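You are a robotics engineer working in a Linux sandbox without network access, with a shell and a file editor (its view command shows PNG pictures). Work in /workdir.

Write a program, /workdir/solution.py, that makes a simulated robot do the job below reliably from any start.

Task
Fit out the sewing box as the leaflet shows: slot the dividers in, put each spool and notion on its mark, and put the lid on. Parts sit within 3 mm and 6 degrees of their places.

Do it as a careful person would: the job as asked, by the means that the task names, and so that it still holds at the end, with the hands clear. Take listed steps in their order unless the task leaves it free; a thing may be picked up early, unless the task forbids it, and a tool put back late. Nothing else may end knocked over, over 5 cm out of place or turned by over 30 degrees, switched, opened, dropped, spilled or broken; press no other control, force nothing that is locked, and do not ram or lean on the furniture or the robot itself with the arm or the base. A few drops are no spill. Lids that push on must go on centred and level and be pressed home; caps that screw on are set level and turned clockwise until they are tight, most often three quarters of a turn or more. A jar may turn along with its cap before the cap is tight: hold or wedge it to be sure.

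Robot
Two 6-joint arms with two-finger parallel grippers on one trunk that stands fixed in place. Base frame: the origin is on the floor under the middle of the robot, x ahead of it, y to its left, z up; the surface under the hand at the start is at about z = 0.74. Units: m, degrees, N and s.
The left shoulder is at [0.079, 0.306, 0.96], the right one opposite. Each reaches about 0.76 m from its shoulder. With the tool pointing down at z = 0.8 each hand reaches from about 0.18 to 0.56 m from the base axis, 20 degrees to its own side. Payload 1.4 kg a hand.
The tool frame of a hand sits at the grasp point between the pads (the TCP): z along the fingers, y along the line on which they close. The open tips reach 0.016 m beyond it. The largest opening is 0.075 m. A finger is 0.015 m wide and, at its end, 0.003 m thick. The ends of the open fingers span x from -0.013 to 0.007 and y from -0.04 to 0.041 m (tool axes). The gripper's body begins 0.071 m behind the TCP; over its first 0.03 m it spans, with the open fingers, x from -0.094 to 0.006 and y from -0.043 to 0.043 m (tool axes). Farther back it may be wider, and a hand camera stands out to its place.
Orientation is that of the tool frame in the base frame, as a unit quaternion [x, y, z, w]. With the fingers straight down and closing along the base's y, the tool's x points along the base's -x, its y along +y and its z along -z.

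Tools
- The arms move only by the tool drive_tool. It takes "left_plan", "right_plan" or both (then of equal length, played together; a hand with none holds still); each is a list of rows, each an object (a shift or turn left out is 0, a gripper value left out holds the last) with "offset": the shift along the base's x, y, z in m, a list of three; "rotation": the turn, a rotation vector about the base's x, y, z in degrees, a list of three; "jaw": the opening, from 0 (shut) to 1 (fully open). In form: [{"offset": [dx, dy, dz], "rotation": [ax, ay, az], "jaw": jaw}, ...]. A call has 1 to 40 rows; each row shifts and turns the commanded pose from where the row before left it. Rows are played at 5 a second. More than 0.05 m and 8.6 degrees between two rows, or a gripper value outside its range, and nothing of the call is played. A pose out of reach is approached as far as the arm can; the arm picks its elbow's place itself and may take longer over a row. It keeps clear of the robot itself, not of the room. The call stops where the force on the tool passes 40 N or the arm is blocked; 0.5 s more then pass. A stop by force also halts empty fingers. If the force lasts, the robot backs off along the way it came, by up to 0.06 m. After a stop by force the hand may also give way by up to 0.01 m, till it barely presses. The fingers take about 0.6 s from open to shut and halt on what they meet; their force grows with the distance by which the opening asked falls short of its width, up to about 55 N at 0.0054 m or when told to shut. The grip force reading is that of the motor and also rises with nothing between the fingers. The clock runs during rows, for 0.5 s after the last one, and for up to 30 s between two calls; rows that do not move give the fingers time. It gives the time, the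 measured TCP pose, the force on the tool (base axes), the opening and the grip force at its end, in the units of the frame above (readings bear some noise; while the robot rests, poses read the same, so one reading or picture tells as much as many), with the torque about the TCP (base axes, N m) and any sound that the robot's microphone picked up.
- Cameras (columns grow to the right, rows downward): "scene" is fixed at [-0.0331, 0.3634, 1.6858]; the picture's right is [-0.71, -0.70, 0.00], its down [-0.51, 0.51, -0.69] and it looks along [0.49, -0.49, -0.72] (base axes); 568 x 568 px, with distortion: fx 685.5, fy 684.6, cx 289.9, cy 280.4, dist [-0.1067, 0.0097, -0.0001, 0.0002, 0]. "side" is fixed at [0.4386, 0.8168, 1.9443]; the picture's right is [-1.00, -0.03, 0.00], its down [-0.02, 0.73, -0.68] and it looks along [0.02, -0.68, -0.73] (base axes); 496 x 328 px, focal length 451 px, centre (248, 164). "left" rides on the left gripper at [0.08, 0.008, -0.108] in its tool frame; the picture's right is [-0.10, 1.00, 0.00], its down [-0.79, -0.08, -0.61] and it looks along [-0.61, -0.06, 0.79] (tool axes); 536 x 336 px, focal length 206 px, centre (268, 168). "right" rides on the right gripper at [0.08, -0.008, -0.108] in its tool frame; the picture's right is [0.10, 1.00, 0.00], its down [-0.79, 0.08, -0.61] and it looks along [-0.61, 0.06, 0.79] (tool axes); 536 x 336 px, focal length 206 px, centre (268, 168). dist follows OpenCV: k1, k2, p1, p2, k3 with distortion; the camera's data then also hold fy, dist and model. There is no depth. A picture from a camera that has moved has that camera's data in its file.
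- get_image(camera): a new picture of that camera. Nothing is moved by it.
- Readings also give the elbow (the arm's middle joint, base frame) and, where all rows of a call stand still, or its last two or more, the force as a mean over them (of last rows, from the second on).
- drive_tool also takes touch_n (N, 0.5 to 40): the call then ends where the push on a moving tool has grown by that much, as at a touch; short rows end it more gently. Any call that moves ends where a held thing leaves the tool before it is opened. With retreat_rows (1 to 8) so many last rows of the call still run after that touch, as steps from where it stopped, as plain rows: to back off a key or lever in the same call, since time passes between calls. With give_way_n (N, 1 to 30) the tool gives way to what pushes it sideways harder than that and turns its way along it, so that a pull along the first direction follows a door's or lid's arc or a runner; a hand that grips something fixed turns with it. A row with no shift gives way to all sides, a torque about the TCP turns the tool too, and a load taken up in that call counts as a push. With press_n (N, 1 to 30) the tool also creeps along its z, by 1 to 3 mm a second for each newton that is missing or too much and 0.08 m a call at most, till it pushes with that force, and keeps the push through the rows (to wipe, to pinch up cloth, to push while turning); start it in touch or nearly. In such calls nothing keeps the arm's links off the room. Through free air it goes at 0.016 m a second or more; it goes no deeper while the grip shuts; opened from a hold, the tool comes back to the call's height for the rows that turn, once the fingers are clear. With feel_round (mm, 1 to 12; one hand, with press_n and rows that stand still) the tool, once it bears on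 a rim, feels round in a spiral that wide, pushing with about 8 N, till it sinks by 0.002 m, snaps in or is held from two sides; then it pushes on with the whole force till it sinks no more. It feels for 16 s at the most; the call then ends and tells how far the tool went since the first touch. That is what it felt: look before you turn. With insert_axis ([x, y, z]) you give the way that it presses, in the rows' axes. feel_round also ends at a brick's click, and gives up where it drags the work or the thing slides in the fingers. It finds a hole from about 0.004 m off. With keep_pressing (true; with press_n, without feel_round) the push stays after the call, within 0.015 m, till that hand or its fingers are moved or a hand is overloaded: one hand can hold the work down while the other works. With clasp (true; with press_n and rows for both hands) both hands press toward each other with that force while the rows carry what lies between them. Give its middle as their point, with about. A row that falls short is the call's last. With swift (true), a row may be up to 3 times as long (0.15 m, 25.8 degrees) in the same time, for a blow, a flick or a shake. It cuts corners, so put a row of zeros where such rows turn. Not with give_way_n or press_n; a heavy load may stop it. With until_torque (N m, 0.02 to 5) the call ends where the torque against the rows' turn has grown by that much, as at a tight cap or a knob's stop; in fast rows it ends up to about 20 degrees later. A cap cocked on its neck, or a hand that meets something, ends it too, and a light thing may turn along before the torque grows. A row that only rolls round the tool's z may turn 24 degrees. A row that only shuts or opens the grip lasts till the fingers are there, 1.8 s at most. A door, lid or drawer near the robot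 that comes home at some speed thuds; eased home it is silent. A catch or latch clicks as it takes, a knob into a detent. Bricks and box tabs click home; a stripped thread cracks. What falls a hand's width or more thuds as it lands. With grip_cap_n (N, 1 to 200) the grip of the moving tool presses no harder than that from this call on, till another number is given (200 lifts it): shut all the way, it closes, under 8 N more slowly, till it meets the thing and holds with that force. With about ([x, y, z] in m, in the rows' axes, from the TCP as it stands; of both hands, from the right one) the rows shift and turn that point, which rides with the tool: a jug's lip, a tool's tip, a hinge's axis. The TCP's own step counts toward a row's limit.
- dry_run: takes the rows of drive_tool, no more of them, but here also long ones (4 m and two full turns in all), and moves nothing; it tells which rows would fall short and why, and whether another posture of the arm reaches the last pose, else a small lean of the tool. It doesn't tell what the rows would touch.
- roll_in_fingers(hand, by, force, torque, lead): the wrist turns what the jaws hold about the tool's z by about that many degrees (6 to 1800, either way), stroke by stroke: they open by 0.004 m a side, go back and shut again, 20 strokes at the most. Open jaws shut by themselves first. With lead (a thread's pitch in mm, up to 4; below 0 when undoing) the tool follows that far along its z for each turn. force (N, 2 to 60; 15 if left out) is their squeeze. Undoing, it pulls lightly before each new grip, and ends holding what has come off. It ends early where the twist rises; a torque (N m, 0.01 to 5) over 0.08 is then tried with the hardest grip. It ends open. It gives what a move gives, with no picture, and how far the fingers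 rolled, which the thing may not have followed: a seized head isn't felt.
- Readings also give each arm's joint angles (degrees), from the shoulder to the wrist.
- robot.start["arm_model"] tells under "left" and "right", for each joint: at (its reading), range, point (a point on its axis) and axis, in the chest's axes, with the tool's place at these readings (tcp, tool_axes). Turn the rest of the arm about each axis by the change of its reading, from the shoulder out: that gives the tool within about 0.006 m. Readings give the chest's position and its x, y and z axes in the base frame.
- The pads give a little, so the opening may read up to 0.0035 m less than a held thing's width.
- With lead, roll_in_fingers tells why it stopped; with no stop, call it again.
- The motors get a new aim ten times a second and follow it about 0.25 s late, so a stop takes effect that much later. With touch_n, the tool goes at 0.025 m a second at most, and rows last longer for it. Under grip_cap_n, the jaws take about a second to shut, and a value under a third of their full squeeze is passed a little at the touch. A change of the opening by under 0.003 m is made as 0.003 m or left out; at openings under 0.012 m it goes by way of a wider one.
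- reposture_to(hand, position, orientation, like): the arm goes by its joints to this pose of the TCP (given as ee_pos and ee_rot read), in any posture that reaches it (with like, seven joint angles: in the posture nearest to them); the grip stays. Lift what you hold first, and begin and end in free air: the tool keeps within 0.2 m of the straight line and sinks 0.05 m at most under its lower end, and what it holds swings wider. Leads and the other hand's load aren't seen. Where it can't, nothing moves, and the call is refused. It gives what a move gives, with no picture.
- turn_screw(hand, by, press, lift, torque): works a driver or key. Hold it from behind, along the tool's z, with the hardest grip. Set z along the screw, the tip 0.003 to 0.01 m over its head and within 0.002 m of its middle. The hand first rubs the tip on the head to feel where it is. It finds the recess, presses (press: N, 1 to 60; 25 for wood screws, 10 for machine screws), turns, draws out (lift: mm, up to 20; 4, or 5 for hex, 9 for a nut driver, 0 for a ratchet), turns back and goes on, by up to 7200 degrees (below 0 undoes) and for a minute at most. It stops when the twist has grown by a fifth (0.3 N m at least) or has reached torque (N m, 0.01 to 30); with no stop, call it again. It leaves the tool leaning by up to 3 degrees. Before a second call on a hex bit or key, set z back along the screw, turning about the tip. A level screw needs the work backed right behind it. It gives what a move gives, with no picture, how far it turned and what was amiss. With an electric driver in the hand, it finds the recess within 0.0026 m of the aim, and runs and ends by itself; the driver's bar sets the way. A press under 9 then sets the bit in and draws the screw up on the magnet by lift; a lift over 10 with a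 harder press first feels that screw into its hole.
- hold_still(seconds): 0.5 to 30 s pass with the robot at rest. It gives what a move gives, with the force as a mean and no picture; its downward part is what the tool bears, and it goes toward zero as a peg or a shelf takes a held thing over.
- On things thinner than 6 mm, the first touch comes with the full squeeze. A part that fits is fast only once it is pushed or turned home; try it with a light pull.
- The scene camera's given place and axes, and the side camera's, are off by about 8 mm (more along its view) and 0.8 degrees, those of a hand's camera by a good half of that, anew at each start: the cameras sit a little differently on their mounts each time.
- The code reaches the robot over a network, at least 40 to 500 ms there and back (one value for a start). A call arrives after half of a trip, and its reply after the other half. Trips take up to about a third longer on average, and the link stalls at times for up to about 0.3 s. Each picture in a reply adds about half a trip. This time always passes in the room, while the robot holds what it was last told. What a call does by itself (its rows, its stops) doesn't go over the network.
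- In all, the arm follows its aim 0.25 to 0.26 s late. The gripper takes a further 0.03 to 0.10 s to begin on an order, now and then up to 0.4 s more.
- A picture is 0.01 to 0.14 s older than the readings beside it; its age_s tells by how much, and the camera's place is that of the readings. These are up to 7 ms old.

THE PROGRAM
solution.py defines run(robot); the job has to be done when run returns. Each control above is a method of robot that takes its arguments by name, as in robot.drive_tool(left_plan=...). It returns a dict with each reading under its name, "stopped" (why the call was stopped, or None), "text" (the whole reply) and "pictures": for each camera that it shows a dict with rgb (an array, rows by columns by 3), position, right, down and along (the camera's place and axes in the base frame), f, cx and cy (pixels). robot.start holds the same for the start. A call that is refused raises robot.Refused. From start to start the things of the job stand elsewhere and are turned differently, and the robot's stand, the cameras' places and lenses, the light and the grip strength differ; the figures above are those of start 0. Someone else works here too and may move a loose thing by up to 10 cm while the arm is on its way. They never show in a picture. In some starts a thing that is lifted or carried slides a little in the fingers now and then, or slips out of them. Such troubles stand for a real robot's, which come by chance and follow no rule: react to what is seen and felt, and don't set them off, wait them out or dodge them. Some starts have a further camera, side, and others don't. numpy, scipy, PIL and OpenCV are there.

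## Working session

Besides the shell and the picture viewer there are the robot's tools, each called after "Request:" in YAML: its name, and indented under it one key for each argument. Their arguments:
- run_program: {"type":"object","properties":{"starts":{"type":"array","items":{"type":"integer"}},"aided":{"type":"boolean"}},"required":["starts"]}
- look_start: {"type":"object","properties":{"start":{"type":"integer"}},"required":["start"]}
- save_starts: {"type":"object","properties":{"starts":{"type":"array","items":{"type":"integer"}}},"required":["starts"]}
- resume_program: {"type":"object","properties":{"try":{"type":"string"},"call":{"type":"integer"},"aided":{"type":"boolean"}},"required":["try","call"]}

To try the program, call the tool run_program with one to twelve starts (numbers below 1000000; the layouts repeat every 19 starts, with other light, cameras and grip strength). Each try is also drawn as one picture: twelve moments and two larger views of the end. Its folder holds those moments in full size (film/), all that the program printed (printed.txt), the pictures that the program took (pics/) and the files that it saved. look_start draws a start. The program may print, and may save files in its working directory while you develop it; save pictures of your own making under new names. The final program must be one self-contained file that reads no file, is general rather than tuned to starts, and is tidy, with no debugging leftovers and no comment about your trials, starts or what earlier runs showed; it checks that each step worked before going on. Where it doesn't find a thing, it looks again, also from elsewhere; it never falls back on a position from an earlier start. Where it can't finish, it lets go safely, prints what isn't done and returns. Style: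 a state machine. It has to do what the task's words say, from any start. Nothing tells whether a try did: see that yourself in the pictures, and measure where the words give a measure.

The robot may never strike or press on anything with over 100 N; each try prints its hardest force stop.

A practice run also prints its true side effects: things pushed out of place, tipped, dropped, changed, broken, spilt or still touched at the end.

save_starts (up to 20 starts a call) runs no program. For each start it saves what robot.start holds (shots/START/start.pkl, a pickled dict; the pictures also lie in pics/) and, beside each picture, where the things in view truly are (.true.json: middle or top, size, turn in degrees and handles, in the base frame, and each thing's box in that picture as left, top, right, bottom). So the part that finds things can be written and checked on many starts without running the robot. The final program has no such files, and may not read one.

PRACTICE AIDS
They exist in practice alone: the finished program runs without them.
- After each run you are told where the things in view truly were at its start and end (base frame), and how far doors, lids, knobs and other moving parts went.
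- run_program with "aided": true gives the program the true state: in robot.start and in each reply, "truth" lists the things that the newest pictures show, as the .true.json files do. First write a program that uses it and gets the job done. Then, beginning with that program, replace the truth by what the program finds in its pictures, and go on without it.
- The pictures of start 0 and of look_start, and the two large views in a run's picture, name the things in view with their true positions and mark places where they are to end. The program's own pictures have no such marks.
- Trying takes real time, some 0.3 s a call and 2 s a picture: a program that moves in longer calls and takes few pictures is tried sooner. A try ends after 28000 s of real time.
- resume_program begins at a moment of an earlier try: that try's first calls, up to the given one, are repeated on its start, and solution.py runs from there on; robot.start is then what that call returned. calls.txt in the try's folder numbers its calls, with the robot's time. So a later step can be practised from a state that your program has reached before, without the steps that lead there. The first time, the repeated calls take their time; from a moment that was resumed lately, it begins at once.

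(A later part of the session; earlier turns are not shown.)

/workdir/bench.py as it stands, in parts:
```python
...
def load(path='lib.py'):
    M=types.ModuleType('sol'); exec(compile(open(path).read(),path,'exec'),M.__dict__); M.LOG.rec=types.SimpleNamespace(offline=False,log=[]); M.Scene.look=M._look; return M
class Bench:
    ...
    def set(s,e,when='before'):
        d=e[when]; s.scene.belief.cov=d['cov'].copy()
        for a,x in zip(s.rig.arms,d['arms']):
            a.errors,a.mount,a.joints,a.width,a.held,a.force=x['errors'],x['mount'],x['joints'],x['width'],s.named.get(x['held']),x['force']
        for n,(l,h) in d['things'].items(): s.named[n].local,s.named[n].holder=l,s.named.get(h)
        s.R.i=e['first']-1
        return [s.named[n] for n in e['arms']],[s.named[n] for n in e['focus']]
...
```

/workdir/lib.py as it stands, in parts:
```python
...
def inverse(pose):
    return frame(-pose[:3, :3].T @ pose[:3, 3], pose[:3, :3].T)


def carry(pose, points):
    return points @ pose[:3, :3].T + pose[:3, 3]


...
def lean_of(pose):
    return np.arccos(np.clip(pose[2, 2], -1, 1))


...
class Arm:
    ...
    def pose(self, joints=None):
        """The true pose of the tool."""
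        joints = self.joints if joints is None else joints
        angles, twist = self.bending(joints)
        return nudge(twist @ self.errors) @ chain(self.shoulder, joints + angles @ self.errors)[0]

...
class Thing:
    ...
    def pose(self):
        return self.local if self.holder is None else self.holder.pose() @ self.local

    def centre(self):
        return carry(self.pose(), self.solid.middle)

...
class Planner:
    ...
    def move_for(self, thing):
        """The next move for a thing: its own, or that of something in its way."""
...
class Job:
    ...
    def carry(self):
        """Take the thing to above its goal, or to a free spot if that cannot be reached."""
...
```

```bash
cd /workdir; cat src/s7_plan.py
```

```text
# ---------------------------------------------------------------- planning

# A way to hold a thing: the tool's pose in its frame, the width between the pads, a cost.
Grip = namedtuple('Grip', 'pose width cost')
# A thing's place in the box, how far above it the thing begins to enter, how
# exactly (x, y) it must then be lined up, and the grip force it can take.
Seat = namedtuple('Seat', 'pose mouth tolerance force')
# One move of a thing: `goals` are poses with costs, in the box's frame for a final move.
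# With an `opening` of 0 the thing is not taken but dragged.
Move = namedtuple('Move', 'thing arm grip opening goals final')
# What is kept free beyond the models of the fingertips, the knuckles, the hand and its camera.
SPARES, GROUND_SPARES = (0, 0, 3, 3, 8, 6), (-2.5, -2.5, 3, 3, 4, 4)
GUARD_OPENING = 10.0
UPRIGHT_GRIP = tool_pose((26, 0, 30), 0, 8 * DEG)
MEETING_PLACE = (460, 0, CLEAR_HEIGHT + 10)


def grips_at(place, heading, width, tilts, depths=(6,), cost=0.0):
    """Grips round a point of a thing, which lies `depths` beyond the TCP."""
    return [Grip(tool_pose(place, heading * DEG, tilt * DEG) @ frame((0, 0, -depth)), width,
                 cost + (min(abs(tilt - 8), abs(abs(tilt) - 90)) / 45) ** 2 + (depth - 6) / 12)
            for tilt in tilts for depth in depths]


def spins(count):
    return [frame(turn=turn) for turn in turns(count)]


class Planner:
    """Chooses which hand moves a thing, with which grip, and where to."""

    def __init__(self, scene):
        self.scene, self.arms = scene, scene.rig.arms
        self.stations = []
        self.failures = []
        long, first, second = scene.dividers
        self.seats = {
            long: Seat(flat(0, 0, FLOOR), 27.5, (1.0, 0.6), 200),
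            first: Seat(flat(-CROSS_X, 0, FLOOR, np.pi / 2), 27.5, (1.0, 0.6), 200),
            second: Seat(flat(CROSS_X, 0, FLOOR, np.pi / 2), 27.5, (1.0, 0.6), 200),
            **{thing: Seat(flat(PEG_X[colour], ROW_Y, FLOOR), 30, (0.8, 0.8), 25)
               for colour, thing in scene.spools.items()},
            scene.needles: Seat(flat(NEEDLES_X, ROW_Y, FLOOR), 19.5, (0.8, 0.8), 20),
            scene.thimble: Seat(flat(THIMBLE_X, ROW_Y, FLOOR), 20, (1.0, 1.0), 15),
            scene.tin: Seat(flat(71.3, -33.5, FLOOR), 28, (2.0, 2.0), 20),
            scene.tape: Seat(flat(0, -33.5, FLOOR), 28, (2.0, 2.0), 20),
            scene.cushion: Seat(flat(-71.3, -33.5, FLOOR), 28, (2.0, 2.0), 15),
            scene.lid: Seat(flat(0, 0, SHOULDER), LIP - SHOULDER, (0.7, 0.7), 200)}
        # Height and diameter at which the round things are held.
        self.waists = {**dict.fromkeys(scene.spools.values(), (37, 28.8)),
                       scene.needles: (38, 16.4), scene.thimble: (14.5, 16), scene.tin: (35, 39),
                       scene.tape: (14, 38), scene.cushion: (23, 46)}

    # -- grips and poses

    def grips(self, thing):
        """The ways to hold a thing that stands, up to its symmetry."""
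        scene, tilts = self.scene, (8, 18, 28, 36, 44)
        if thing is scene.box:
            walls = [((109 * s, y, 23), 90 * t, abs(y) / 60 + 0.3)
                     for s in (-1, 1) for t in (-1, 1) for y in (-40, -28, 28, 40)]
            walls += [((x, 69 * s, 23), 90 + 90 * t, abs(x) / 60)
                      for s in (-1, 1) for t in (-1, 1) for x in (-65, 0, 65)]
            return [grip for place, heading, cost in walls
                    for grip in grips_at(place, heading, 8, tilts, cost=cost)]
        if thing is scene.lid:
            return [grip for heading in range(0, 180, 15)
                    for grip in grips_at((0, 0, 50), heading, 23.4, (0, *tilts, 51, 57))]
        if thing in scene.dividers:
            return [grip for x in (-55, -42, -34, -26, -15, 0, 26, 34) if abs(x) < thing.solid.high[0] - 15
                    for grip in grips_at((x, 0, 24), 0, 4, tilts, cost=(x / 60) ** 2)]
        height, width = self.waists[thing]
        return grips_at((0, 0, height), 0, width, (0, 10, 20, 30, 40), (6, 10))

    def righting_grips(self, thing):
        """Slanted grips, with which a round thing can be taken lying and put down standing."""
        height, width = self.waists[thing]
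        return grips_at((0, 0, height), 0, width, (-40, -50, -45), (6, 10, 13))

    def endwise_grips(self, thing):
        """Grips on both ends of a round thing."""
        return [Grip(frame(thing.solid.middle, about(1, np.pi / 2) @ about(2, turn)) @ frame((0, 0, -depth)),
                     thing.solid.high[2], 0.6 + depth / 20)
                for turn in (-np.pi / 2, np.pi / 2) for depth in (6, 11)]

    def edge_grips(self, thing, tilts=(8, 18, 28, 36, 44)):
        """Grips across a lying divider, toward its ends, with the fingertips down on the ground."""
        face = frame(thing.solid.middle, about(0, -np.pi / 2))
        return [grip._replace(pose=face @ grip.pose)
                for x in (-85, -65, -54, -42, 42, 54, 65, 85) if abs(x) < thing.solid.high[0] - 8
                for heading in (0, 180) for tilt in tilts
                for grip in grips_at((x, 0, 7 * np.sin(tilt * DEG) - 2.7), heading, 28, [tilt], [16],
                                     abs(x) / 100 - 1.2)]

    def symmetries(self, thing):
        return spins(24 if thing in self.scene.small else 1 if thing is self.scene.box else 2)

    def reversible(self, thing):
        return thing is self.scene.tape or thing in self.scene.spools.values()

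    def sources(self, thing):
        """The poses that the thing may be taken to have, in its own frame."""
        if thing not in self.scene.small:
            return self.symmetries(thing)
        ends = [np.eye(4)] + [frame((0, 0, thing.solid.high[2]), about(0, np.pi))] * self.reversible(thing)
        level = [end @ flat(0, 0, 0, np.arctan2(*(thing.pose() @ end)[2, 1::-1])) for end in ends]
        return [pose @ spin for pose in level for spin in spins(24)]

    def lean(self, thing):
        lean = lean_of(thing.pose())
        return min(lean, np.pi - lean) if self.reversible(thing) else lean

    # -- what is in the way

    def clearance(self, arm, tool, width, obstacles, most=6.0):
        """The least gap between the hand and anything near it."""
        for k, (solid, pose) in enumerate(arm.gripper(tool, width)):
            points = carry(pose, solid.points)
            most = min(most, (points[:, 2] - self.scene.ground(points)).min() - GROUND_SPARES[k])
            for other, place in obstacles:
                if most > 0:
                    most = gap_between(solid, pose, other, place, most + SPARES[k]) - SPARES[k]
        return most

    def obstacles(self, without=()):
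        return [(TRUNK, np.eye(4))] + [(thing.solid, thing.pose()) for thing in self.scene.known()[1:]
                                      if thing not in without]

    def mistrust(self, arm, tool):
        """A cost for tool poses like those at which something has gone wrong."""
        return sum(arm is other and not differ(tool, pose, 20, 13) for other, pose in self.failures)

    def best_pose(self, arm, options, grip, load, widths, obstacles, limit=np.inf):
        """The cheapest of (pose of the thing, cost): its cost, number and the jaws' width."""
        ranked = []
        for number, (pose, cost) in enumerate(options):
            tool = pose @ grip
            if tool[2, 2] < -0.6 and cost < limit:
                cost += arm.strain(tool) / 2 + self.mistrust(arm, tool)
                cost += max(0, 3 - TRUNK.distance(carry(tool, HAND_ENDS)).min() / 8)
                if cost < limit:
                    ranked.append((cost + arm.strain(lifted(tool, load)) / 2, number, tool))
        best = (limit, None, None)
        for cost, number, tool in sorted(ranked, key=lambda entry: entry[0]):
            for width, extra in zip(widths, (0, 0, 2)):
                if cost + extra < best[0]:
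                    gap = self.clearance(arm, tool, width, obstacles)
                    total = cost + extra + 3 * (1 - gap / 6) ** 2 if gap > 0.7 else np.inf
                    best = (total, number, width) if total < best[0] else best
        return best

    def in_base(self, goals, final):
        base = self.scene.box.pose() if final else np.eye(4)
        return [(base @ pose, cost) for pose, cost in goals]

    def sequel(self, divider, arm, pose):
        """How awkward the next grip will be on a divider that an arm has brought to a pose."""
        if pose[2, 3] > CLEAR_HEIGHT:
            taker = self.scene.rig.other(arm)
            strains = [taker.strain(pose @ spin @ UPRIGHT_GRIP) for spin in spins(2)]
            return min(strains) if pose[1, 2] * taker.side > 0 else np.inf
        if lean_of(pose) < 45 * DEG:
            return min(arm.strain(pose @ UPRIGHT_GRIP), 3)
        # Whoever hands it over must have its top edge on the side of the other arm.
        tools = [pose @ spin @ grip.pose for spin in spins(2) for grip in self.edge_grips(divider, [18])[:2]]
        return min([giver.strain(tool) for tool in tools for giver in self.arms
                    if tool[2, 2] < 0 and tool[:3, 1] @ pose[:3, 2] * giver.side < 0] + [6])

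    def transfer(self, thing, grips, goals, final=False, ignore=()):
        """The cost of the best Move of a thing to one of some goals, and the Move or None."""
        sources = self.sources(thing)
        starts = [(thing.pose() @ pose, 0.0) for pose in sources]
        around, ahead = self.obstacles(ignore), self.obstacles((thing, *ignore))
        ends = dict.fromkeys(self.arms, goals)
        if thing in self.scene.dividers and not final:
            ends = {arm: [(pose, cost + self.sequel(thing, arm, pose)) for pose, cost in goals]
                    for arm in self.arms}
        limit, best = np.inf, None
        for grip, arm in itertools.product(sorted(grips, key=lambda grip: grip.cost), self.arms):
            load = carry(inverse(grip.pose), thing.solid.points[::3])
            widths = [min(grip.width + extra, FULL_OPEN) for extra in (16, 9, 5)]
            first, source, opening = self.best_pose(arm, starts, grip.pose, load, widths, around,
                                                    limit - grip.cost)
            if source is not None:
                second, goal, _ = self.best_pose(arm, self.in_base(ends[arm], final), grip.pose, load,
                                                 [grip.width + 5], ahead, limit - grip.cost - first)
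                if goal is not None:
                    limit = grip.cost + first + second
                    best = Move(thing, arm, grip._replace(pose=sources[source] @ grip.pose), opening,
                                [(pose @ inverse(sources[source]), cost) for pose, cost in ends[arm]], final)
        LOG('   plan', thing.name, 'final' if final else 'spot', '%.2f' % limit, best and (best.arm.name, best.opening, best.grip.pose[:3, 3], round(np.arccos(-best.grip.pose[2, 2]) / DEG)))  # DEV
        return limit, best

    def goal_for(self, move):
        """The goal that is still free and suits the way the thing sits in the hand, or None."""
        thing, grip = move.thing, inverse(move.thing.local)
        load = carry(thing.local, thing.solid.points[::3])
        goals = [goal for goal in move.goals if move.final or self.is_free(thing, goal[0])]
        _, number, _ = self.best_pose(move.arm, self.in_base(goals, move.final), grip, load,
                                      [move.grip.width + 3], self.obstacles([thing]))
        return None if number is None else goals[number][0]

    def regrip(self, thing, arm):
        """The Move to its seat for a divider that this or the other hand holds, or None."""
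        giver, limit, best = thing.holder, np.inf, None
        around, opening = self.obstacles([thing]), GUARD_OPENING if giver is arm else 20
        hand = [] if giver is arm else giver.gripper(giver.pose(), giver.width + 10)
        for grip, spin in itertools.product(self.grips(thing), spins(2)):
            grip = grip._replace(pose=spin @ grip.pose)
            if giver is not arm or grip.pose[1, 1] * thing.local[1, 1] > 0:
                load = carry(inverse(grip.pose), thing.solid.points[::3])
                here = self.best_pose(arm, [(thing.pose(), 0.0)], grip.pose, load,
                                      [opening], around + hand)[0]
                there = self.best_pose(arm, self.in_base(self.seat_goals(thing), True), grip.pose, load,
                                       [GUARD_OPENING], around)[0]
                cost = grip.cost + here + (there if giver is arm else min(there, 6))
                if cost < limit:
                    limit, best = cost, Move(thing, arm, grip, opening, self.seat_goals(thing), True)
        LOG('   plan regrip', '%.2f' % limit, best and (best.grip.pose[:3, 3], round(np.arccos(-best.grip.pose[2, 2]) / DEG)))  # DEV
        return best

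    # -- free places

    def is_level(self, solid, pose, margin=10):
        points = carry(pose, solid.points[::3])
        points = np.vstack([points + (x, y, 0) for x in (-margin, margin) for y in (-margin, margin)])
        return np.ptp(self.scene.ground(points, False)) < 2 and points[:, 0].min() > 185

    def room(self, thing, pose, most=50.0):
        """The gap between a thing at a pose and the others."""
        for other in self.scene.known()[1:]:
            if other is not thing:
                solid = BOX_SPACE if other is self.scene.box else other.solid
                most = gap_between(thing.solid, pose, solid, other.pose(), most)
        return most

    def is_free(self, thing, pose, least=5.0):
        """Whether a thing has room at a pose, outside the places that are kept for the box."""
        return self.room(thing, pose, least) >= least and (thing is self.scene.box or all(
            gap_between(thing.solid, pose, BOX_SPACE, station, least) >= least for station in self.stations))

    def spots(self, thing, orientations, handy=320, count=6, off_board=0.0):
        """Free resting poses at a handy distance from a shoulder, with costs.

        `orientations` gives the ones that are wanted at a place.
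        """
        goals, taken = [], []
        places = np.mgrid[225:530:20, -560:370:20].reshape(2, -1).T
        reach = np.min([np.linalg.norm(places - arm.shoulder[:2], axis=1) for arm in self.arms], 0)
        costs = (np.linalg.norm(places - thing.centre()[:2], axis=1) / 400
                 + np.maximum(abs(reach - handy) - 50, 0) / 80
                 + off_board * (self.scene.ground(np.c_[places, 0 * reach], False) == TABLE))
        for least, extra in ((40, 0), (22, 1)):
            for place, cost in sorted(zip(places, costs), key=lambda entry: entry[1]):
                if len(taken) == count or cost > 2.5:
                    break
                if all(np.linalg.norm(place - other) > 55 for other in taken):
                    poses = [self.scene.rested(thing.solid, place, turn) for turn in orientations(place)]
                    free = [pose for pose in poses
                            if self.is_level(thing.solid, pose) and self.is_free(thing, pose, least)]
                    taken += [place] * bool(free)
                    goals += [(pose, cost + extra) for pose in free]
        return goals

    def standing_spots(self, thing):
        if thing not in self.scene.small:
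            # Pale wood shows best on the green board.
            return self.spots(thing, lambda place: turns(12), 350, 9, 0.7 * (thing in self.scene.dividers))
        return [(pose @ spin, cost) for pose, cost in self.spots(thing, lambda place: turns(1))
                for spin in spins(12)]

    def lying_spots(self, thing):
        """Poses lying with the top toward a shoulder, from which the thing can be stood up."""
        def orientations(place):
            x, y = min((arm.shoulder[:2] - place for arm in self.arms), key=np.linalg.norm)
            return [about(2, np.arctan2(y, x) + yaw * DEG) @ about(1, np.pi / 2) @ about(2, np.pi)
                    for yaw in (-25, 0, 25)]

        grip, goals = self.righting_grips(thing)[-1], []
        for pose, cost in self.spots(thing, orientations, 410, 10):
            cost = min(self.best_pose(arm, [(pose, cost)], grip.pose, None, [grip.width + 16],
                                      self.obstacles([thing]))[0] for arm in self.arms)
            goals += [(pose @ spin, cost) for spin in spins(2) if cost < np.inf]
        return goals

    def flat_spots(self, divider):
        poses = [turn @ about(0, np.pi / 2) @ spin for turn in turns(12) for spin in turns(2)]
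        return self.spots(divider, lambda place: poses, 400, 12, 1.0)

    def meeting_poses(self, _):
        """Poses in the air in which a divider's top edge leans toward one of the arms."""
        return [(frame(MEETING_PLACE, about(0, roll * DEG)) @ spin, 0.0)
                for roll in (-45, 45) for spin in spins(18)]

    def spare_spots(self, thing):
        lying = self.lying_spots(thing) if thing in self.scene.small else []
        lying += self.flat_spots(thing) if thing in self.scene.dividers else []
        return self.standing_spots(thing) + [(pose, cost + 2) for pose, cost in lying]

    # -- routes

    def routes(self, thing, final):
        """Kinds of moves for a thing: (extra cost, grips, function that gives the goals, final)."""
        if thing in self.scene.dividers and self.lean(thing) > 45 * DEG:
            return ([(0, self.edge_grips(thing), self.meeting_poses, False)] * final
                    + [(3, self.edge_grips(thing), self.flat_spots, False)])
        if thing in self.scene.small and self.lean(thing) > 45 * DEG:
            across = grips_at(thing.solid.middle, 0, self.waists[thing][1], (90, -90, 70, -70, 135, -135),
                              (6, 10, 12))
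            return [(0, self.righting_grips(thing), self.standing_spots, False),
                    (2.5, across + self.endwise_grips(thing), self.lying_spots, False)]
        return ([(0, self.grips(thing), self.seat_goals, True)] * final
                + [(2.5, self.grips(thing), self.standing_spots, False)])

    def seat_goals(self, thing):
        return [(self.seats[thing].pose @ spin, 0.0) for spin in self.symmetries(thing)]

    def step_for(self, thing, final, ignore=()):
        """The next move that brings a thing toward its seat, or just out of the way."""
        limit, best = np.inf, None
        for extra, grips, goals, into_box in self.routes(thing, final):
            if limit > extra + 0.5:
                cost, move = self.transfer(thing, grips, goals(thing), into_box, ignore)
                if cost + extra < limit:
                    limit, best = cost + extra, move
        return best

    def in_station(self, pose):
        return [thing for thing in (*self.scene.small, self.scene.lid, *self.scene.dividers)
                if thing.local is not None and thing.holder is None
                and gap_between(BOX_SPACE, pose, thing.solid, thing.pose()) < 18]

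    def best_station(self, candidates):
        """The level one of (pose, cost) that has the least to clear away, in a list."""
        ranked = [(cost + len(self.in_station(pose)), k) for k, (pose, cost) in enumerate(candidates)
                  if self.is_level(BOX_SPACE, pose, 9)]
        return [candidates[k][0] for _, k in sorted(ranked)[:1]]

    def work_station(self):
        """Where the box can stand within reach of both hands."""
        return self.best_station([(flat(x, y, TABLE, np.pi / 2), abs(x - 330) / 60 + (y / 50) ** 2)
                                  for x in range(300, 355, 5) for y in range(-60, 61, 15)])

    def halfway_station(self):
        """Where the box can be put down nearer, to be taken with another grip."""
        pose, rack = self.scene.box.pose(), self.scene.rack
        poses = [(shifted(pose, (-x, y, 0)), abs(x - 90) / 25 + abs(y) / 40)
                 for x in range(30, 131, 10) for y in (-40, -20, 0, 20, 40)]
        return self.best_station([(pose, cost) for pose, cost in poses if rack.local is None
                                  or gap_between(BOX_SPACE, pose, FULL_RACK, rack.pose()) > 12])

    def box_is_handy(self):
        pose = self.scene.box.pose()
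        return (288 < pose[0, 3] < 375 and abs(pose[1, 3]) < 100 and lean_of(pose) < 1.5 * DEG
                and abs(pose[0, 0]) < 0.6)

    def box_move(self, ignore=()):
        """The box's move to the work station or, if that is awkward, to a nearer place."""
        box, limit, best = self.scene.box, np.inf, None
        for extra, station in zip((0, 1), self.stations):
            goals = [(pose, abs(yaw_of(inverse(pose) @ box.pose())) / 3)
                     for pose in (station @ spin for spin in spins(2))]
            cost, move = self.transfer(box, self.grips(box), goals, ignore=ignore)
            if cost + extra < limit:
                limit, best = cost + extra, move
            if limit < 2.5:
                break
        return limit, best

    def move_for(self, thing):
        """The next move for a thing: its own, or that of something in its way."""
        scene = self.scene
        self.stations = self.work_station() if thing is scene.box else []
        if thing is scene.box:
            blocking = [other for station in self.stations for other in self.in_station(station)]
            if self.box_move(blocking)[0] > 2.5:
                self.stations += self.halfway_station()
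            for station in self.stations:
                for other in self.in_station(station):
                    if move := self.step_for(other, False):
                        return move

        def plan(ignore=()):
            return self.box_move(ignore)[1] if thing is scene.box else self.step_for(thing, True, ignore)

        if move := plan():
            return move
        loose = sorted((other for other in scene.small if other is not thing
                        and other.local is not None and other.holder is None),
                       key=lambda other: np.linalg.norm(other.centre() - thing.centre()))
        for others in [[other] for other in loose[:4]] + [loose[:3]]:
            if plan(others):
                for other in others:
                    if move := self.step_for(other, False):
                        return move
        return self.rescue(thing) or self.drag(thing) if thing in scene.small else None

    def rescue(self, thing):
        """The Move that takes a round thing out of a tight place by whatever grip fits, or None."""
        pose, sources, length = thing.pose(), self.sources(thing), thing.solid.high[2]
        starts, around = [(pose @ source, 0.0) for source in sources], self.obstacles()
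        grips = self.endwise_grips(thing) + [
            grip._replace(cost=(depth - 6) / 5 + abs(height - length / 2) / 20)
            for height in (8, length / 2, length - 8) for depth in (7, 10, 13)
            for grip in grips_at((0, 0, height), 0, self.waists[thing][1], range(-180, 180, 18), [depth])]
        goals = self.standing_spots(thing) + self.spots(
            thing, lambda place: [turn @ pose[:3, :3] for turn in turns(12)])
        limit, best = np.inf, None
        for grip, arm in itertools.product(sorted(grips, key=lambda grip: grip.cost), self.arms):
            load = carry(inverse(grip.pose), thing.solid.points[::3])
            cost, source, opening = self.best_pose(arm, starts, grip.pose, load,
                                                   [grip.width + 9, grip.width + 4], around, limit - grip.cost)
            if source is not None:
                limit = grip.cost + cost
                best = Move(thing, arm, grip._replace(pose=sources[source] @ grip.pose), opening, goals, False)
        LOG('   plan rescue %.2f' % limit, best and (best.arm.name, best.opening, best.grip.pose[:3, 3], round(np.arccos(-best.grip.pose[2, 2]) / DEG)))  # DEV
        return best if limit < 7 else None

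    def drag(self, thing):
        """The Move of shut fingertips that draws a round thing to where it has more room, or None."""
        pose, around = thing.pose(), self.obstacles([thing])

        def room(shift):
            return min(gap_between(thing.solid, shifted(pose, shift + 8 * UP), *other, 8) for other in around)

        shifts = [turn[:, 0] * length for turn in turns(16) for length in (8, 13, 18)]
        shift = max(shifts, key=lambda shift: room(shift) + min(room(shift / 2), 2) - shift @ shift / 300)
        points = carry(pose, thing.solid.points)
        top = points[points[:, 2] > points[:, 2].max() - 1.5].mean(0) - 4 * unit(shift)
        shift = shift + 5 * unit(shift)
        tools = [tool_pose(top, heading * DEG, tilt * DEG) @ frame((0, 0, -16))
                 for heading in range(-180, 180, 15) for tilt in (0, 15)]
        limit, best = np.inf, None
        for arm in self.arms:
            options = [(tool, 2 * abs(tool[:3, 1] @ unit(shift))) for tool in tools
                       if self.clearance(arm, shifted(tool, shift), 0, around) > 0]
            cost, number, _ = self.best_pose(arm, options, np.eye(4), None, [0], around, limit)
            if number is not None:
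                limit, grip = cost, Grip(inverse(pose) @ options[number][0], 0, 0)
                best = Move(thing, arm, grip, 0, [(shifted(pose, shift), 0.0)], False)
        LOG('   plan drag %.2f' % limit, shift, top, room(0 * shift), room(shift - 5 * unit(shift)))  # DEV
        return best

    def pressing_pose(self, arm, lid):
        """The pose in which the shut fingers stand upright on the lid's knob."""
        top = carry(lid.pose(), LID.high[2] * UP) + 16 * UP
        poses = [(tool_pose(top, heading * DEG), 0.0) for heading in range(-90, 91, 15)]
        _, number, _ = self.best_pose(arm, poses, np.eye(4), None, [0], self.obstacles([lid]))
        return None if number is None else poses[number][0]

    def viewpoint(self, arm, goal, worker, tool):
        """A pose from which an idle hand's camera sees a long thing at its goal from the side."""
        target, ranked = goal[:3, 3] + 20 * UP, []
        for x, y, heading, tilt in itertools.product(range(250, 551, 30), range(40, 281, 30),
                                                     range(-150, 151, 15), (15, 30, 45)):
            pose = lifted(tool_pose((x, target[1] + y * arm.side, TABLE), heading * DEG, tilt * DEG))
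            camera = pose @ arm.mount
            right, down, ahead = carry(inverse(camera), target)
            if ahead > 0 and abs(right) < 0.8 * ahead and -0.55 < down / ahead < 0.05:
                sight = camera[:3, 3] - target
                endwise = max(abs(unit(sight[:2]) @ goal[:2, 0]) - 0.6, 0)
                ranked.append((np.linalg.norm(sight) / 200 + 4 * endwise + unit(sight)[2]
                               + down / ahead + arm.strain(pose), pose))
        now = worker.gripper(worker.pose(), 40)
        then = worker.gripper(tool, 40) + now
        if worker.held is not None:
            now.append((worker.held.solid, worker.held.pose()))
        for cost, pose in sorted(ranked, key=lambda entry: entry[0]):
            if cost < np.inf and self.clearance(arm, pose, FULL_OPEN, then, 55) >= 55 \
                    and self.clearance(arm, pose, FULL_OPEN, [(TRUNK, np.eye(4))], 20) >= 20:
                way = Rig.route(arm, pose, ROW_SHIFT) or []
                if way and all(self.clearance(arm, step, FULL_OPEN, now, 35) >= 35 for step in way[::2]):
                    return pose
        return None
```

```bash
cd /workdir; cat src/s6_scene.py; sed -n '/def approach/,/def drag/p' src/s8_job.py; cat bench.py; cat hook_box.py; cat build.sh final.sh; ls v | grep bench
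```

```text
# ------------------------------------------------------------------- scene

WORKPLACE = np.array([[170.0, -700.0], [730.0, 410.0]])
NARROW, WIDE = (8, 5, 3, 2), (20, 14, 10, 7, 5, 3, 2)
# The ways in which a thing may have shifted, as deviations of its place and of its turn.
LOOSE_SHIFTS = [((6, 6, 0.1), (0.1, 0.1, 6)), ((6, 6, 3), (4, 4, 6))]
HELD_SHIFTS = [((8, 0.2, 8), 0.1), ((6, 0.2, 6), (0.5, 8, 0.5))]
TUMBLES = [rotation(about(2, heading * DEG)[:, 0] * tip * DEG) for tip in (0, 20, 42, 66, 90, 120, 150, 180)
           for heading in range(0, 360 if tip % 180 else 1, 30 if 40 < tip < 140 else 45)]


def turns(count, tip=0.0, span=360):
    """Orientations tipped about y and then turned evenly about the vertical."""
    return [about(2, k * span / count * DEG) @ about(1, tip * DEG) for k in range(count)]


def likeliest(found, count):
    """The poses of the best of some sweeps that differ in their orientation."""
    found, poses = sorted(found, key=lambda guess: -guess[0]), []
    for total, _, pose in found:
        if total > 0.6 * found[0][0] > 0 and len(poses) < count and all(
                np.linalg.norm(rotvec(pose[:3, :3].T @ other[:3, :3])) > 35 * DEG for other in poses):
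            poses.append(pose)
    return poses


class Scene:
    """The things of the job, and the ways to find them and to keep track of them."""

    def __init__(self, rig, belief):
        self.rig, self.belief = rig, belief
        stands, topples = turns(1), turns(16, 90) + turns(1, 180)
        flats = [turn @ about(0, np.pi / 2) for turn in turns(36)]
        self.board = Thing('board', BOARD, belief)
        self.box = Thing('box', BOX, belief, 'liner walnut', turns(36), 0.56, 4.0)
        self.lid = Thing('lid', LID, belief, 'patch walnut', turns(18, span=180))
        self.rack = Thing('rack', RACK, belief, 'beech', turns(36))
        slats = {'long': LONG_DIVIDER, 'first short': SHORT_DIVIDER, 'second short': SHORT_DIVIDER}
        self.dividers = [Thing(name + ' divider', solid, belief, 'beech', flats + turns(18, span=180), 0.4)
                         for name, solid in slats.items()]
        for divider, (_, y) in zip(self.dividers, RACK_ROWS):
            divider.local, divider.holder = frame((0, y, 4)), self.rack
            belief.reset(divider.slot, spread((3, 1, 0.5), (1.5, 0.5, 1)))
        self.spools = {colour: Thing(colour + ' spool', spool(colour), belief, colour,
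                                     stands + turns(8, 90, 180)) for colour in PEG_X}
        self.needles = Thing('needle case', NEEDLE_CASE, belief, 'purple', stands + topples)
        self.thimble = Thing('thimble', THIMBLE, belief, 'brass', stands + topples, 0.35)
        self.tin = Thing('pin tin', TIN, belief, 'green', stands + topples)
        self.tape = Thing('measuring tape', TAPE, belief, 'tape', stands + turns(8, 90, 180))
        self.cushion = Thing('pincushion', CUSHION, belief, 'red', stands + topples, 0.3)
        self.small = [self.cushion, self.tin, self.tape, *self.spools.values(), self.needles,
                      self.thimble]
        self.all = [self.board, self.box, self.lid, self.rack, *self.dividers, *self.small]
        self.fingers = [(arm, k) for arm in rig.arms for k in (0, 1)]

    def known(self):
        return [thing for thing in self.all if thing.local is not None
                and (not isinstance(thing.holder, Thing) or thing.holder.local is not None)]

    def ground(self, points, with_box=True):
        """Height of the table, the board, the rack or the box's floor under each point."""
        heights = np.full(len(points), TABLE)
        for thing, level in [(self.board, 8), (self.rack, 13)] + [(self.box, FLOOR)] * with_box:
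            if thing.local is not None and thing.holder is None:
                inside = (abs(carry(inverse(thing.local), points)[:, :2]) < thing.solid.high[:2]).all(1)
                heights[inside] = np.maximum(heights[inside], thing.local[2, 3] + level)
        return heights

    def rested(self, solid, place, turn):
        """The pose of a solid that is let down with its middle over a place."""
        pose = frame((*place[:2], TABLE), turn) @ frame(-solid.middle)
        points = carry(pose, solid.points)
        return shifted(pose, UP * (self.ground(points) - points[:, 2]).max())

    def over_box(self, points):
        """Which points are over the box, once it is being fitted out."""
        if self.box.local is None or self.dividers[0].holder is self.rack:
            return np.zeros(points.shape[:-1], bool)
        return (abs(carry(inverse(self.box.pose()), points)[..., :2]) < BOX.high[:2] + 8).all(-1)

    def intrusion(self, thing):
        """The share of a thing that would be inside other things."""
        points = carry(thing.pose(), thing.solid.points)
        return np.any([other.solid.distance(carry(inverse(other.pose()), points)) < -1.5
                       for other in self.known() if other is not thing], 0).mean()

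    def edge_near(self, place, reach):
        """The outward direction of the board's edge, if it is within reach of a place."""
        local = carry(inverse(self.board.local), np.r_[place[:2], TABLE])[:2]
        beyond = abs(local) - BOARD.high[:2]
        axis = beyond.argmax()
        if abs(beyond[axis]) < reach:
            return self.board.local[:3, axis] * np.sign(local[axis])
        return None

    def find_board(self, views):
        """Calibrate both arms on the board's edges; gives the share of them that was found."""
        green = []
        for view in views:
            pixels = view.grid(4)
            tones = tone(view.rgb[pixels[:, 1], pixels[:, 0]])
            pixels = pixels[(tones[:, 1] < -0.2) & (tones[:, 2] < -0.05) & (tones[:, 2] > tones[:, 1])]
            green.append(view.on_level(pixels[view.rays(pixels)[:, 2] < -0.6], TABLE + 8))
        green = np.vstack(green)
        if len(green) < 100:
            return 0.0
        middle = np.percentile(green[:, 0], 3) + BOARD.high[0], np.percentile(green[:, 1], [0.5, 99.5]).mean()
        self.board.put(flat(*middle, TABLE), (30, 40, 0.1), (0.02, 0.02, 2))
        return fit(self.belief, views, [self.board], [self.board, *self.fingers],
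                   (60, 45, 30, 20, 12, 7, 4, 2), (0.8, 0.2))[self.board][1]

    def hints(self, thing, views, count=4):
        """The places where the pictures show most of a thing's colour unexplained, at any height."""
        cells = np.mgrid[WORKPLACE[0, 0]:WORKPLACE[1, 0]:5, WORKPLACE[0, 1]:WORKPLACE[1, 1]:5]
        paints = np.array([PAINTS.index(paint) for paint in thing.paints.split()])[:, None, None]
        layers = []
        for height in (82, 70, 58, 46, 34, 10, 22) if thing in self.small else (22,):
            points = np.dstack([*cells, np.full_like(cells[0], TABLE + height)])
            votes, voters = 0, 0.5
            for view in views:
                gain, seen = view.gain(points, (TONE_UP[paints] + TONE_SIDE[paints]) / 2, paints, 15)
                votes, voters = votes + np.maximum(gain.max(0) - 0.5, 0), voters + seen
            votes = votes / voters * (self.over_box(points) | (height < 50))
            layers.append(cv2.GaussianBlur(votes, (0, 0), thing.solid.radius / 15,
                                           borderType=cv2.BORDER_CONSTANT))
        votes, places = np.max(layers, 0), []
        while len(places) < count and votes.max() > 0.015:
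            places.append(points[np.unravel_index(votes.argmax(), votes.shape)])
            LOG.fine('   hint', thing.name, places[-1][:2], '%.3f' % votes.max())  # DEV
            votes[np.linalg.norm(points - places[-1], axis=2) < thing.solid.radius + 15] = 0
        return places

    def sweep(self, solid, pose, views, span, steps, rises=(0,)):
        """Slide a pose over a grid; gives the best gain, its share per point, and the pose."""
        line = np.arange(-steps, steps + 1) * span / max(steps, 1)
        shifts = np.array(list(itertools.product(line, line, rises)))
        total, count = 0, 10
        for view in views:
            points, tones, paints = view.template(solid, pose, 9 if steps > 3 else 18)
            gain, seen = view.gain(points + shifts[:, None], tones, paints, 10)
            total, count = total + gain.sum(1), count + seen.sum(1)
        best = total.argmax()
        return total[best], total[best] / count[best], shifted(pose, shifts[best])

    def guesses(self, thing, place, views):
        """The likeliest resting poses of a thing near a place."""
        solid, rests = thing.solid, list(thing.rests)
        span = 8 + 0.4 * solid.radius
        if thing in self.small and self.over_box(place):
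            # It may lie at any angle, on or against whatever is in there.
            found = [self.sweep(solid, self.rested(solid, place, turn), views, span, 4, range(0, 50, 7))
                     for turn in TUMBLES]
            return [self.sweep(solid, pose, views, span / 5, 2, (-3, 0, 3))[2]
                    for pose in likeliest(found, 6)]
        outward = self.edge_near(place, solid.radius + 5)
        if thing in self.small and outward is not None:
            rests += [rotation(np.cross(UP, outward) * lean * DEG) for lean in (13, 22)]
        poses = likeliest([self.sweep(solid, self.rested(solid, place, turn), views, span, 6)
                           for turn in rests], 4)
        return [max((self.sweep(solid, self.rested(solid, carry(pose, solid.middle),
                                                   about(2, yaw * DEG) @ pose[:3, :3]), views, span / 5, 3)
                     for yaw in (-6, -3, 0, 3, 6)), key=lambda guess: guess[0])[2] for pose in poses]

    def settle(self, thing, pose):
        """Start a thing's estimate from a pose in which it should be at rest."""
        points = carry(pose, thing.solid.points)
        points = np.vstack([points + (x, y, 0) for x in (-4, 4) for y in (-4, 4)])
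        level = np.ptp(self.ground(points, thing is not self.box)) < 2
        if thing in self.small and self.over_box(carry(pose, thing.solid.middle)):
            doubt = (4, 12)
        elif thing in self.small:
            doubt = ((4, 4, 0.4), (1, 1, 10)) if level else ((4, 4, 2), (6, 6, 10))
        elif thing in self.dividers:
            doubt = ((4, 4, 0.5), (1, 1, 5)) if level else ((4, 4, 1.5), (4, 4, 5))
        else:
            doubt = ((4, 4, 0.2), (0.2, 0.2, 5)) if level else ((4, 4, 2), (2.5, 2.5, 5))
        thing.put(pose, *doubt)

    def trial(self, thing, pose, views):
        """How well a thing near a pose explains some pictures (0 if badly), and its pose then."""
        before = self.belief.snapshot()
        self.settle(thing, pose)
        count, share = fit(self.belief, [copy.copy(view) for view in views], self.known(), [thing],
                           (6, 4, 3, 2))[thing]
        pose = thing.local
        total, gain, _ = self.sweep(thing.solid, pose, views, 0, 0)
        clear = thing not in self.small or self.intrusion(thing) < 0.12
        LOG.fine('   ', thing.name, thing.centre(), '%.0f' % (yaw_of(pose) / DEG), '%.0f' % (lean_of(pose) / DEG), np.array([count, share, total, gain, self.intrusion(thing)]))  # DEV
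        self.belief.restore(before)
        fits = clear and count > 8 and gain > 0 and share + 0.3 * min(gain, 1) > 0.75
        return total * share ** 2 / len(views) if fits else 0.0, pose

    def locate(self, thing, views):
        """Search pictures for a thing wherever its colour shows."""
        thing.local = thing.holder = None
        for view in views:
            view.stage(self.known())
            view.balance()
        trials = []
        clues = [(carry(pose, thing.solid.middle), [pose]) for pose in thing.clues]
        for place, poses in clues + [(place, []) for place in self.hints(thing, views)]:
            near = [view for view in views if view.within(view.project(place[None]), 8)[0]]
            near = sorted(near, key=lambda view: np.linalg.norm(view.pose[:3, 3] - place))[:4]
            if near:
                trials += [(*self.trial(thing, pose, near), near)
                           for pose in poses + self.guesses(thing, place, near)]
        score, pose, near = max(trials, key=lambda trial: trial[0], default=(0, None, None))
        if score and thing in (self.box, self.rack):
            # These two look much the same when turned end for end.
            twin = self.trial(thing, pose @ flat(0, 0, 0, np.pi), near)
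            pose = twin[1] if twin[0] > score else pose
        if score:
            self.settle(thing, pose)
        return score > 0

    def find_all(self, views):
        """Search pictures for all things."""
        for thing in (self.box, self.lid, self.rack, *self.small):
            self.relocate(thing, views)
        return fit(self.belief, views, self.known(), self.known() + self.fingers, (5, 3, 2))

    def misfits(self, views, focus, reaches):
        """Fit all that is known to pictures; gives the things that do not show as they should."""
        known = self.known()
        quality = fit(self.belief, views, known, known + self.fingers, reaches)
        doubtful = [thing for thing in known[1:] if quality[thing][0] > 10
                    and quality[thing][1] < (thing.crisp if thing in focus else 0.28)]
        LOG('     look', [(t.name, int(quality[t][0]), round(float(quality[t][1]), 2)) for t in known if t in doubtful or t in focus])  # DEV
        return doubtful

    def rewind(self, snapshot, views):
        self.belief.restore(snapshot)
        for view in views:
            view.wobble = np.zeros(6)

    def look(self, arms, focus=()):
        """Take pictures and update what they show; things that seem to have gone are sought."""
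        views = [self.rig.picture(arm) for arm in arms]
        before = self.belief.snapshot()
        doubtful = self.misfits(views, focus, NARROW)
        if len(doubtful) > 1:
            # Several things at once: the arms may have flexed instead.
            self.rewind(before, views)
            for arm in arms:
                arm.forget_play(scale=6)
            if not self.misfits(views, focus, WIDE):
                return views
        if doubtful:
            self.rewind(before, views)
            still = [thing for thing in self.known()
                     if thing not in doubtful and thing.holder not in doubtful]
            fit(self.belief, views, still, still + self.fingers, NARROW)
            for thing in doubtful:
                if thing in self.known() and (thing in focus or thing.holder is None):
                    self.follow(thing, views, thing in focus)
        return views

    def presence(self, thing, views):
        """How well a thing's colours show where it is believed to be: in all, and per point."""
        for view in views:
            view.stage([other for other in self.known() if other is not thing])
        return self.sweep(thing.solid, thing.pose(), views, 0, 0)[:2]

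    def follow(self, thing, views, close):
        """Try whether a thing has shifted a little or gone elsewhere, or only shows badly."""
        before = self.belief.snapshot()
        held = isinstance(thing.holder, Arm)
        total, gain = self.presence(thing, views)
        least, best = thing.crisp + 0.14, None
        for doubt, reaches in itertools.product(HELD_SHIFTS if held else LOOSE_SHIFTS, (WIDE[2:], WIDE)):
            if least < 0.92:
                thing.loosen(*doubt)
                count, share = fit(self.belief, [copy.copy(view) for view in views], self.known(),
                                   [thing], reaches)[thing]
                LOG('     follow', thing.name, int(count), round(share, 2), np.array([gain, total, self.presence(thing, views)[0]]))  # DEV
                if count > 10 and share > least \
                        and self.presence(thing, views)[0] > total - 0.05 * abs(total):
                    least, best = share + 0.07, self.belief.snapshot()
                self.belief.restore(before)
        if best or held or thing.holder is self.box and gain > 0.3:
            self.belief.restore(best or before)
            return
        share = self.relocate(thing, views)
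        if not close and share < 0.6:
            thing.local = None
        margin = 1.0 if share > thing.crisp + 0.2 else 1.3
        if gain > 0.3 and (thing.local is None or self.presence(thing, views)[0] < margin * total):
            self.belief.restore(before)
        LOG('     relocate', thing.name, round(share, 2), thing.local is not None and thing.centre())  # DEV

    @staticmethod
    def lose(thing, clues):
        """Forget where a thing is, but for some poses near which it is worth seeking."""
        thing.clues, thing.local, thing.holder = clues, None, None

    def relocate(self, thing, views):
        """Seek a thing that is not where it was; gives the share of its edges that then shows."""
        solid = thing.solid
        if thing is self.rack:
            thing.solid = rack([row for row, divider in zip(RACK_ROWS, self.dividers)
                                if divider.holder is thing])
        found = self.locate(thing, views)
        thing.solid = solid
        if not found:
            return 0.0
        share = fit(self.belief, views, self.known(), [thing], (4, 3, 2))[thing][1]
        if thing in self.dividers and lean_of(thing.local) > 45 * DEG:
            self.read_notches(thing, views)
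        return share

    def read_notches(self, divider, views):
        """Turn the estimate of a lying divider over if its notches show along the other edge."""
        places, height = ((-CROSS_X, CROSS_X), 21) if divider.solid is LONG_DIVIDER else ((0,), 7)
        strip = np.mgrid[-9:9:0.5, 0:1, height - 4:height + 5:2].reshape(3, -1).T
        poses = divider.local, divider.local @ frame((0, 0, divider.solid.high[2]), about(0, np.pi))
        marks = np.zeros(2)
        for view, x in itertools.product(views, places):
            view.stage(self.known())
            colours = [view.colours(carry(pose, strip + (x, 0, 0)) + 2 * UP) for pose in poses]
            if all(colour is not None for colour in colours):
                profiles = np.log(np.reshape(colours, (2, -1, 5, 3)).mean(2) + 5)
                marks += abs(profiles - np.median(profiles, 1, keepdims=True)).max((1, 2))
        LOG('     notches', divider.name, 100 * marks)  # DEV
        if marks[1] > marks[0]:
            self.settle(divider, poses[1])


    def approach(self):
        """Bring the open hand round the thing, looking on the way down."""
        thing, arm, grip, opening = self.move[:4]
        planned = thing.pose()
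        self.rig.go_home(self.rig.other(arm))
        if not self.rig.travel({arm: raised(planned @ grip.pose, 55)}, {arm: opening}):
            return self.back_off(planned @ grip.pose)
        for height in (22, 0, None):
            thing.loosen((1, 1, 0), (0, 0, 1))
            self.scene.look([arm], [thing])
            if thing not in self.scene.known() or differ(thing.pose(), planned, 12, 15):
                self.rig.steer(arm, lifted(arm.pose()), 25)
                return State.CHOOSE
            if height is not None and not self.rig.steer(arm, raised(thing.pose() @ grip.pose, height)):
                return self.back_off(planned @ grip.pose)
        return State.GRASP if opening else State.DRAG

    def drag(self):
import pickle,rp,numpy as np,copy,types
def load(path='lib.py'):
    M=types.ModuleType('sol'); exec(compile(open(path).read(),path,'exec'),M.__dict__); M.LOG.rec=types.SimpleNamespace(offline=False,log=[]); M.Scene.look=M._look; return M
class Bench:
    def __init__(s,M,run):
        s.M=M; s.run=run; s.R=rp.Replay(run); s.E=pickle.load(open(f'/workdir/v/bench_{run}.pkl','rb')); s.job=M.Job(s.R); s.scene=s.job.scene; s.rig=s.job.rig
        s.named={t.name:t for t in s.scene.all+s.rig.arms}; s.scene.rack.solid=M.RACK
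    def set(s,e,when='before'):
        d=e[when]; s.scene.belief.cov=d['cov'].copy()
        for a,x in zip(s.rig.arms,d['arms']):
            a.errors,a.mount,a.joints,a.width,a.held,a.force=x['errors'],x['mount'],x['joints'],x['width'],s.named.get(x['held']),x['force']
        for n,(l,h) in d['things'].items(): s.named[n].local,s.named[n].holder=l,s.named.get(h)
        s.R.i=e['first']-1
        return [s.named[n] for n in e['arms']],[s.named[n] for n in e['focus']]
    def views(s,e):
        s.R.i=e['first']-1
        return [s.rig.picture(s.named[n]) for n in e['arms']]
    def at(s,i): return [e for e in s.E if e['first']<=i][-1]
_NM={'teal spool':'teal wooden spool','blue spool':'blue wooden spool','pink spool':'pink wooden spool','yellow spool':'yellow wooden spool','thimble':'brass thimble','needle case':'needle case','pincushion':'red pincushion','measuring tape':'rolled measuring tape','pin tin':'safety pin tin'}
_N=Counter(); _carry=Job.carry; _R=[]
def _dropping(s):
    th,arm=s.move[:2]
    if not _R: _R.append(np.random.default_rng(int(s.scene.box.pose()[1,3]*1000)%9973))
    R=_R[0]
    if s.move.final and th in s.scene.small and not _N[th.name]:
        _N[th.name]+=1; s.rig.go_home(s.rig.other(arm))
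        seat=s.planner.seats[th].pose[:2,3]
        for k in range(20):
            p=seat+R.normal(0,7,2) if R.random()<.25 else R.uniform(-1,1,2)*(100,62)
            tool=lifted(tool_pose(carry(s.scene.box.pose(),np.r_[p,0]),R.uniform(-50,50)*DEG,np.arccos(-s.move.grip.pose[2,2])+R.normal(0,4)*DEG),carry(th.local,th.solid.points))
            if arm.strain(tool)<2: break
        a=R.uniform(0,7); d=np.array([np.cos(a),np.sin(a),0])*R.uniform(0,14)
        s.rig.travel({arm:shifted(tool,-2*d)},speed=25); LOG('   FORCED DROP',th.name,p)
        if s.has_load(): s.rig.play({arm:[shifted(arm.aim,k*d) for k in range(1,4)]},{arm:arm.width+12}); s.rig.jaws(arm,0)
        return State.DROPPED
    return _carry(s)
Job.carry=_dropping
def STOP(job,st):
    if st in(State.APPROACH,State.GRASP) or st is State.CHOOSE and job.todo:
        th=job.todo[0] if st is State.CHOOSE else job.move.thing
        if th.name in _NM and _N[th.name] and th.local is not None and st is not State.APPROACH:
            T={}
            for n,k,r in LOG.rec.log[-16:]: T.update({t['name']:t for t in r.get('truth') or []})
            t,b=T.get(_NM[th.name]),T.get('sewing box')
            if t and b:
                c=(np.array(t['centre'])-b['centre'])*1000; B=job.scene.box
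                LOG('   TRUTH',th.name,c@B.pose()[:3,:3]+(0,0,18),t['tilt'],'believed',carry(inverse(B.pose()),th.centre()),round(lean_of(th.pose())/DEG))
    return len(LOG.rec.log)>1900 or st is State.APPROACH and job.move.thing is job.scene.lid and job.move.final
#!/bin/bash
# build.sh [extra python line]  -> lib.py and solution.py (with the dev wrapper)
cd /workdir
cat src/s0_geom.py src/s1a_paint.py src/s1_solid.py src/s[2-8]_*.py dev.py > lib.py
cp lib.py solution.py; [ -n "$1" ] && echo "$1" >> solution.py; true
#!/bin/bash
# final.sh -> solution.py without any development lines
cd /workdir
cat src/s0_geom.py src/s1a_paint.py src/s1_solid.py src/s[2-8]_*.py | grep -v '# DEV$' > solution.py
bench_015_start0.pkl
bench_015_start1.pkl
bench_015_start2.pkl
bench_015_start5.pkl
bench_016_start16.pkl
bench_016_start17.pkl
bench_016_start3.pkl
bench_016_start4.pkl
bench_017_start12.pkl
bench_017_start14.pkl
bench_017_start15.pkl
bench_017_start18.pkl
bench_017_start9.pkl
bench_018_start6.pkl
bench_018_start8.pkl
bench_019_start44.pkl
bench_019_start60.pkl
bench_029_start201.pkl
bench_029_start204.pkl
bench_029_start206.pkl
bench_029_start207.pkl
bench_029_start208.pkl
bench_029_start209.pkl
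bench_032_start212.pkl
bench_032_start214.pkl
```

```bash
cd /workdir; export OMP_NUM_THREADS=1 OPENBLAS_NUM_THREADS=1; ./build.sh; cat > t_stuck.py <<'E'
import bench,time,sys,numpy as np
M=bench.load()
for run in ('032_start212','032_start214'):
    B=bench.Bench(M,run)
    for e in B.E:
        arms,focus=B.set(e)
        th=focus[0]
        print('==',run,e['first'],e.get('ok'),th.name,np.round(M.carry(M.inverse(B.scene.box.pose()),th.centre())),round(M.lean_of(th.pose())/M.DEG))
        if e.get('ok'): continue
        t=time.time(); m=B.job.planner.move_for(th); print('  ->',m and (m.thing.name,m.arm.name,m.opening,m.final,len(m.goals)),'%.1fs'%(time.time()-t))
E
python t_stuck.py 2>&1 | cut -c1-200 | tail -80; cat dev.py
```

```text
== 032_start212 419 False blue spool [ 89. -30.  20.] 90
  -> ('blue spool', 'left', 0, False, 1) 12.3s
== 032_start212 439 False blue spool [ 89. -30.  21.] 90
  -> ('blue spool', 'left', 0, False, 1) 13.6s
== 032_start212 459 False blue spool [ 89. -30.  21.] 90
  -> ('blue spool', 'left', 0, False, 1) 13.7s
== 032_start212 499 True teal spool [-73.  45.  28.] 179
== 032_start212 563 False needle case [-52.  18.  29.] 37
  -> ('needle case', 'right', 25.4, False, 129) 12.6s
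== 032_start212 583 False needle case [-52.  18.  29.] 36
  -> ('needle case', 'right', 25.4, False, 129) 13.3s
== 032_start212 603 False needle case [-52.  18.  29.] 37
  -> ('needle case', 'right', 25.4, False, 129) 12.8s
== 032_start212 640 False thimble [49. 50. 17.] 31
  -> ('thimble', 'right', 0, False, 1) 14.9s
== 032_start212 660 False thimble [49. 50. 17.] 34
  -> ('thimble', 'right', 0, False, 1) 13.9s
== 032_start212 680 False thimble [49. 49. 17.] 36
  -> ('thimble', 'right', 0, False, 1) 12.4s
== 032_start212 719 True pin tin [ 10. -33.  26.] 86
== 032_start212 1282 False measuring tape [-12. -51.  25.] 90
  -> ('measuring tape', 'left', 0, False, 1) 13.6s
== 032_start212 1302 False measuring tape [-12. -51.  25.] 90
  -> ('measuring tape', 'left', 0, False, 1) 14.2s
== 032_start212 1322 False measuring tape [-12. -50.  25.] 89
  -> ('measuring tape', 'left', 0, False, 1) 14.0s
== 032_start212 1359 False pincushion [84. 97. 22.] 169
  -> ('pincushion', 'right', 55, False, 133) 6.1s
== 032_start212 1379 False pincushion [84. 98. 22.] 168
  -> ('pincushion', 'right', 55, False, 133) 6.2s
== 032_start212 1399 False pincushion [84. 98. 22.] 168
  -> ('pincushion', 'right', 55, False, 133) 6.1s
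== 032_start214 220 True yellow spool [54. 16. 40.] 134
== 032_start214 309 True pink spool [ 14. -44.  29.] 180
== 032_start214 568 True needle case [75. 52. 30.] 36
== 032_start214 634 False thimble [ 48. -16.  14.] 95
  -> None 7.3s
== 032_start214 654 False thimble [ 48. -15.  14.] 99
  -> None 7.0s
== 032_start214 674 False thimble [ 48. -16.  14.] 94
  -> None 7.8s
== 032_start214 815 True measuring tape [80. 59. 42.] 162
== 032_start214 881 True pincushion [-80. -33.  29.] 90


# ---- development wrapper
import pickle as _pickle, traceback as _tb, time as _time
def wrap(angle): return (angle + np.pi) % (2 * np.pi) - np.pi
class _Log:
    verbose=False; stop=None; rec=None; lines=[]
    def __call__(s,*a):
        s.lines.append(' '.join(map(str,a)))
        if s.rec is None or getattr(s.rec,'offline',False) is True: print(*a)
    def fine(s,*a):
        if s.verbose: print(*a)
    def state(s,job,st):
        s.job=job; r=getattr(job.rig,'reply',None) or {}
        s(f'[{len(s.rec.log)-1} t={r.get("t",0):.0f}]',st.name,job.move.thing.name if job.move and st.name not in('CHOOSE','SEARCH','FINISH') else '')
        if STOP and STOP(job,st): raise KeyboardInterrupt
LOG=_Log(); STOP=None; _DRAW={}
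_look=Scene.look
def _drawlook(s,arms,focus=()):
    V=_look(s,arms,focus); n=len(LOG.rec.log)-len(V)
    for i,v in enumerate(V):
        P=[np.c_[v.project(carry(v.placed[k][1],e['local'])),np.where(e['weight']==0,0,np.where(abs(e['miss'])<.8,1,2))] for k,e in v.matched.items() if k in v.placed]
        _DRAW[n+i]=np.vstack(P).astype(np.float32) if P else None
    return V
Scene.look=_drawlook
class _Rec:
    offline=False
    def __init__(s,robot):
        s.r=robot; s.Refused=robot.Refused; s.start=robot.start; s.log=[('start',{},s.pack(robot.start))]
    def pack(s,r):
        r=dict(r); r['pictures']={k:dict(p,rgb=cv2.imencode('.png',p['rgb'])[1]) for k,p in (r.get('pictures') or {}).items()}; return r
    def __getattr__(s,n):
        def call(**k):
            r=getattr(s.r,n)(**k); s.log.append((n,k,s.pack(r)))
            if r.get('stopped') or 'out of reach' in r['text']: LOG('   !!',r.get('stopped'),[l[:150] for l in r['text'].split('\n') if not l.startswith(('left_','right_','chest','t:','left joints','right joints'))])
            else:
                x=[l[:150] for l in r['text'].split('\n') if not l.startswith(('left_','right_','chest','t:','left joints','right joints','taken'))]
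                if x: LOG('   !!',x)
            return r
        return call
_run=run
def run(robot):
    np.set_printoptions(precision=1,suppress=True,linewidth=170)
    if getattr(robot,'offline',False) is True: LOG.rec=robot; return _run(robot)
    LOG.rec=rec=_Rec(robot)
    try: _run(rec)
    except KeyboardInterrupt: pass
    except Exception: LOG(_tb.format_exc()); print(_tb.format_exc()[-400:])
    finally: _pickle.dump(_DRAW,open('draw.pkl','wb')); _pickle.dump(rec.log,open('rec.pkl','wb')); open('log.txt','w').write('\n'.join(LOG.lines)+'\n')
```

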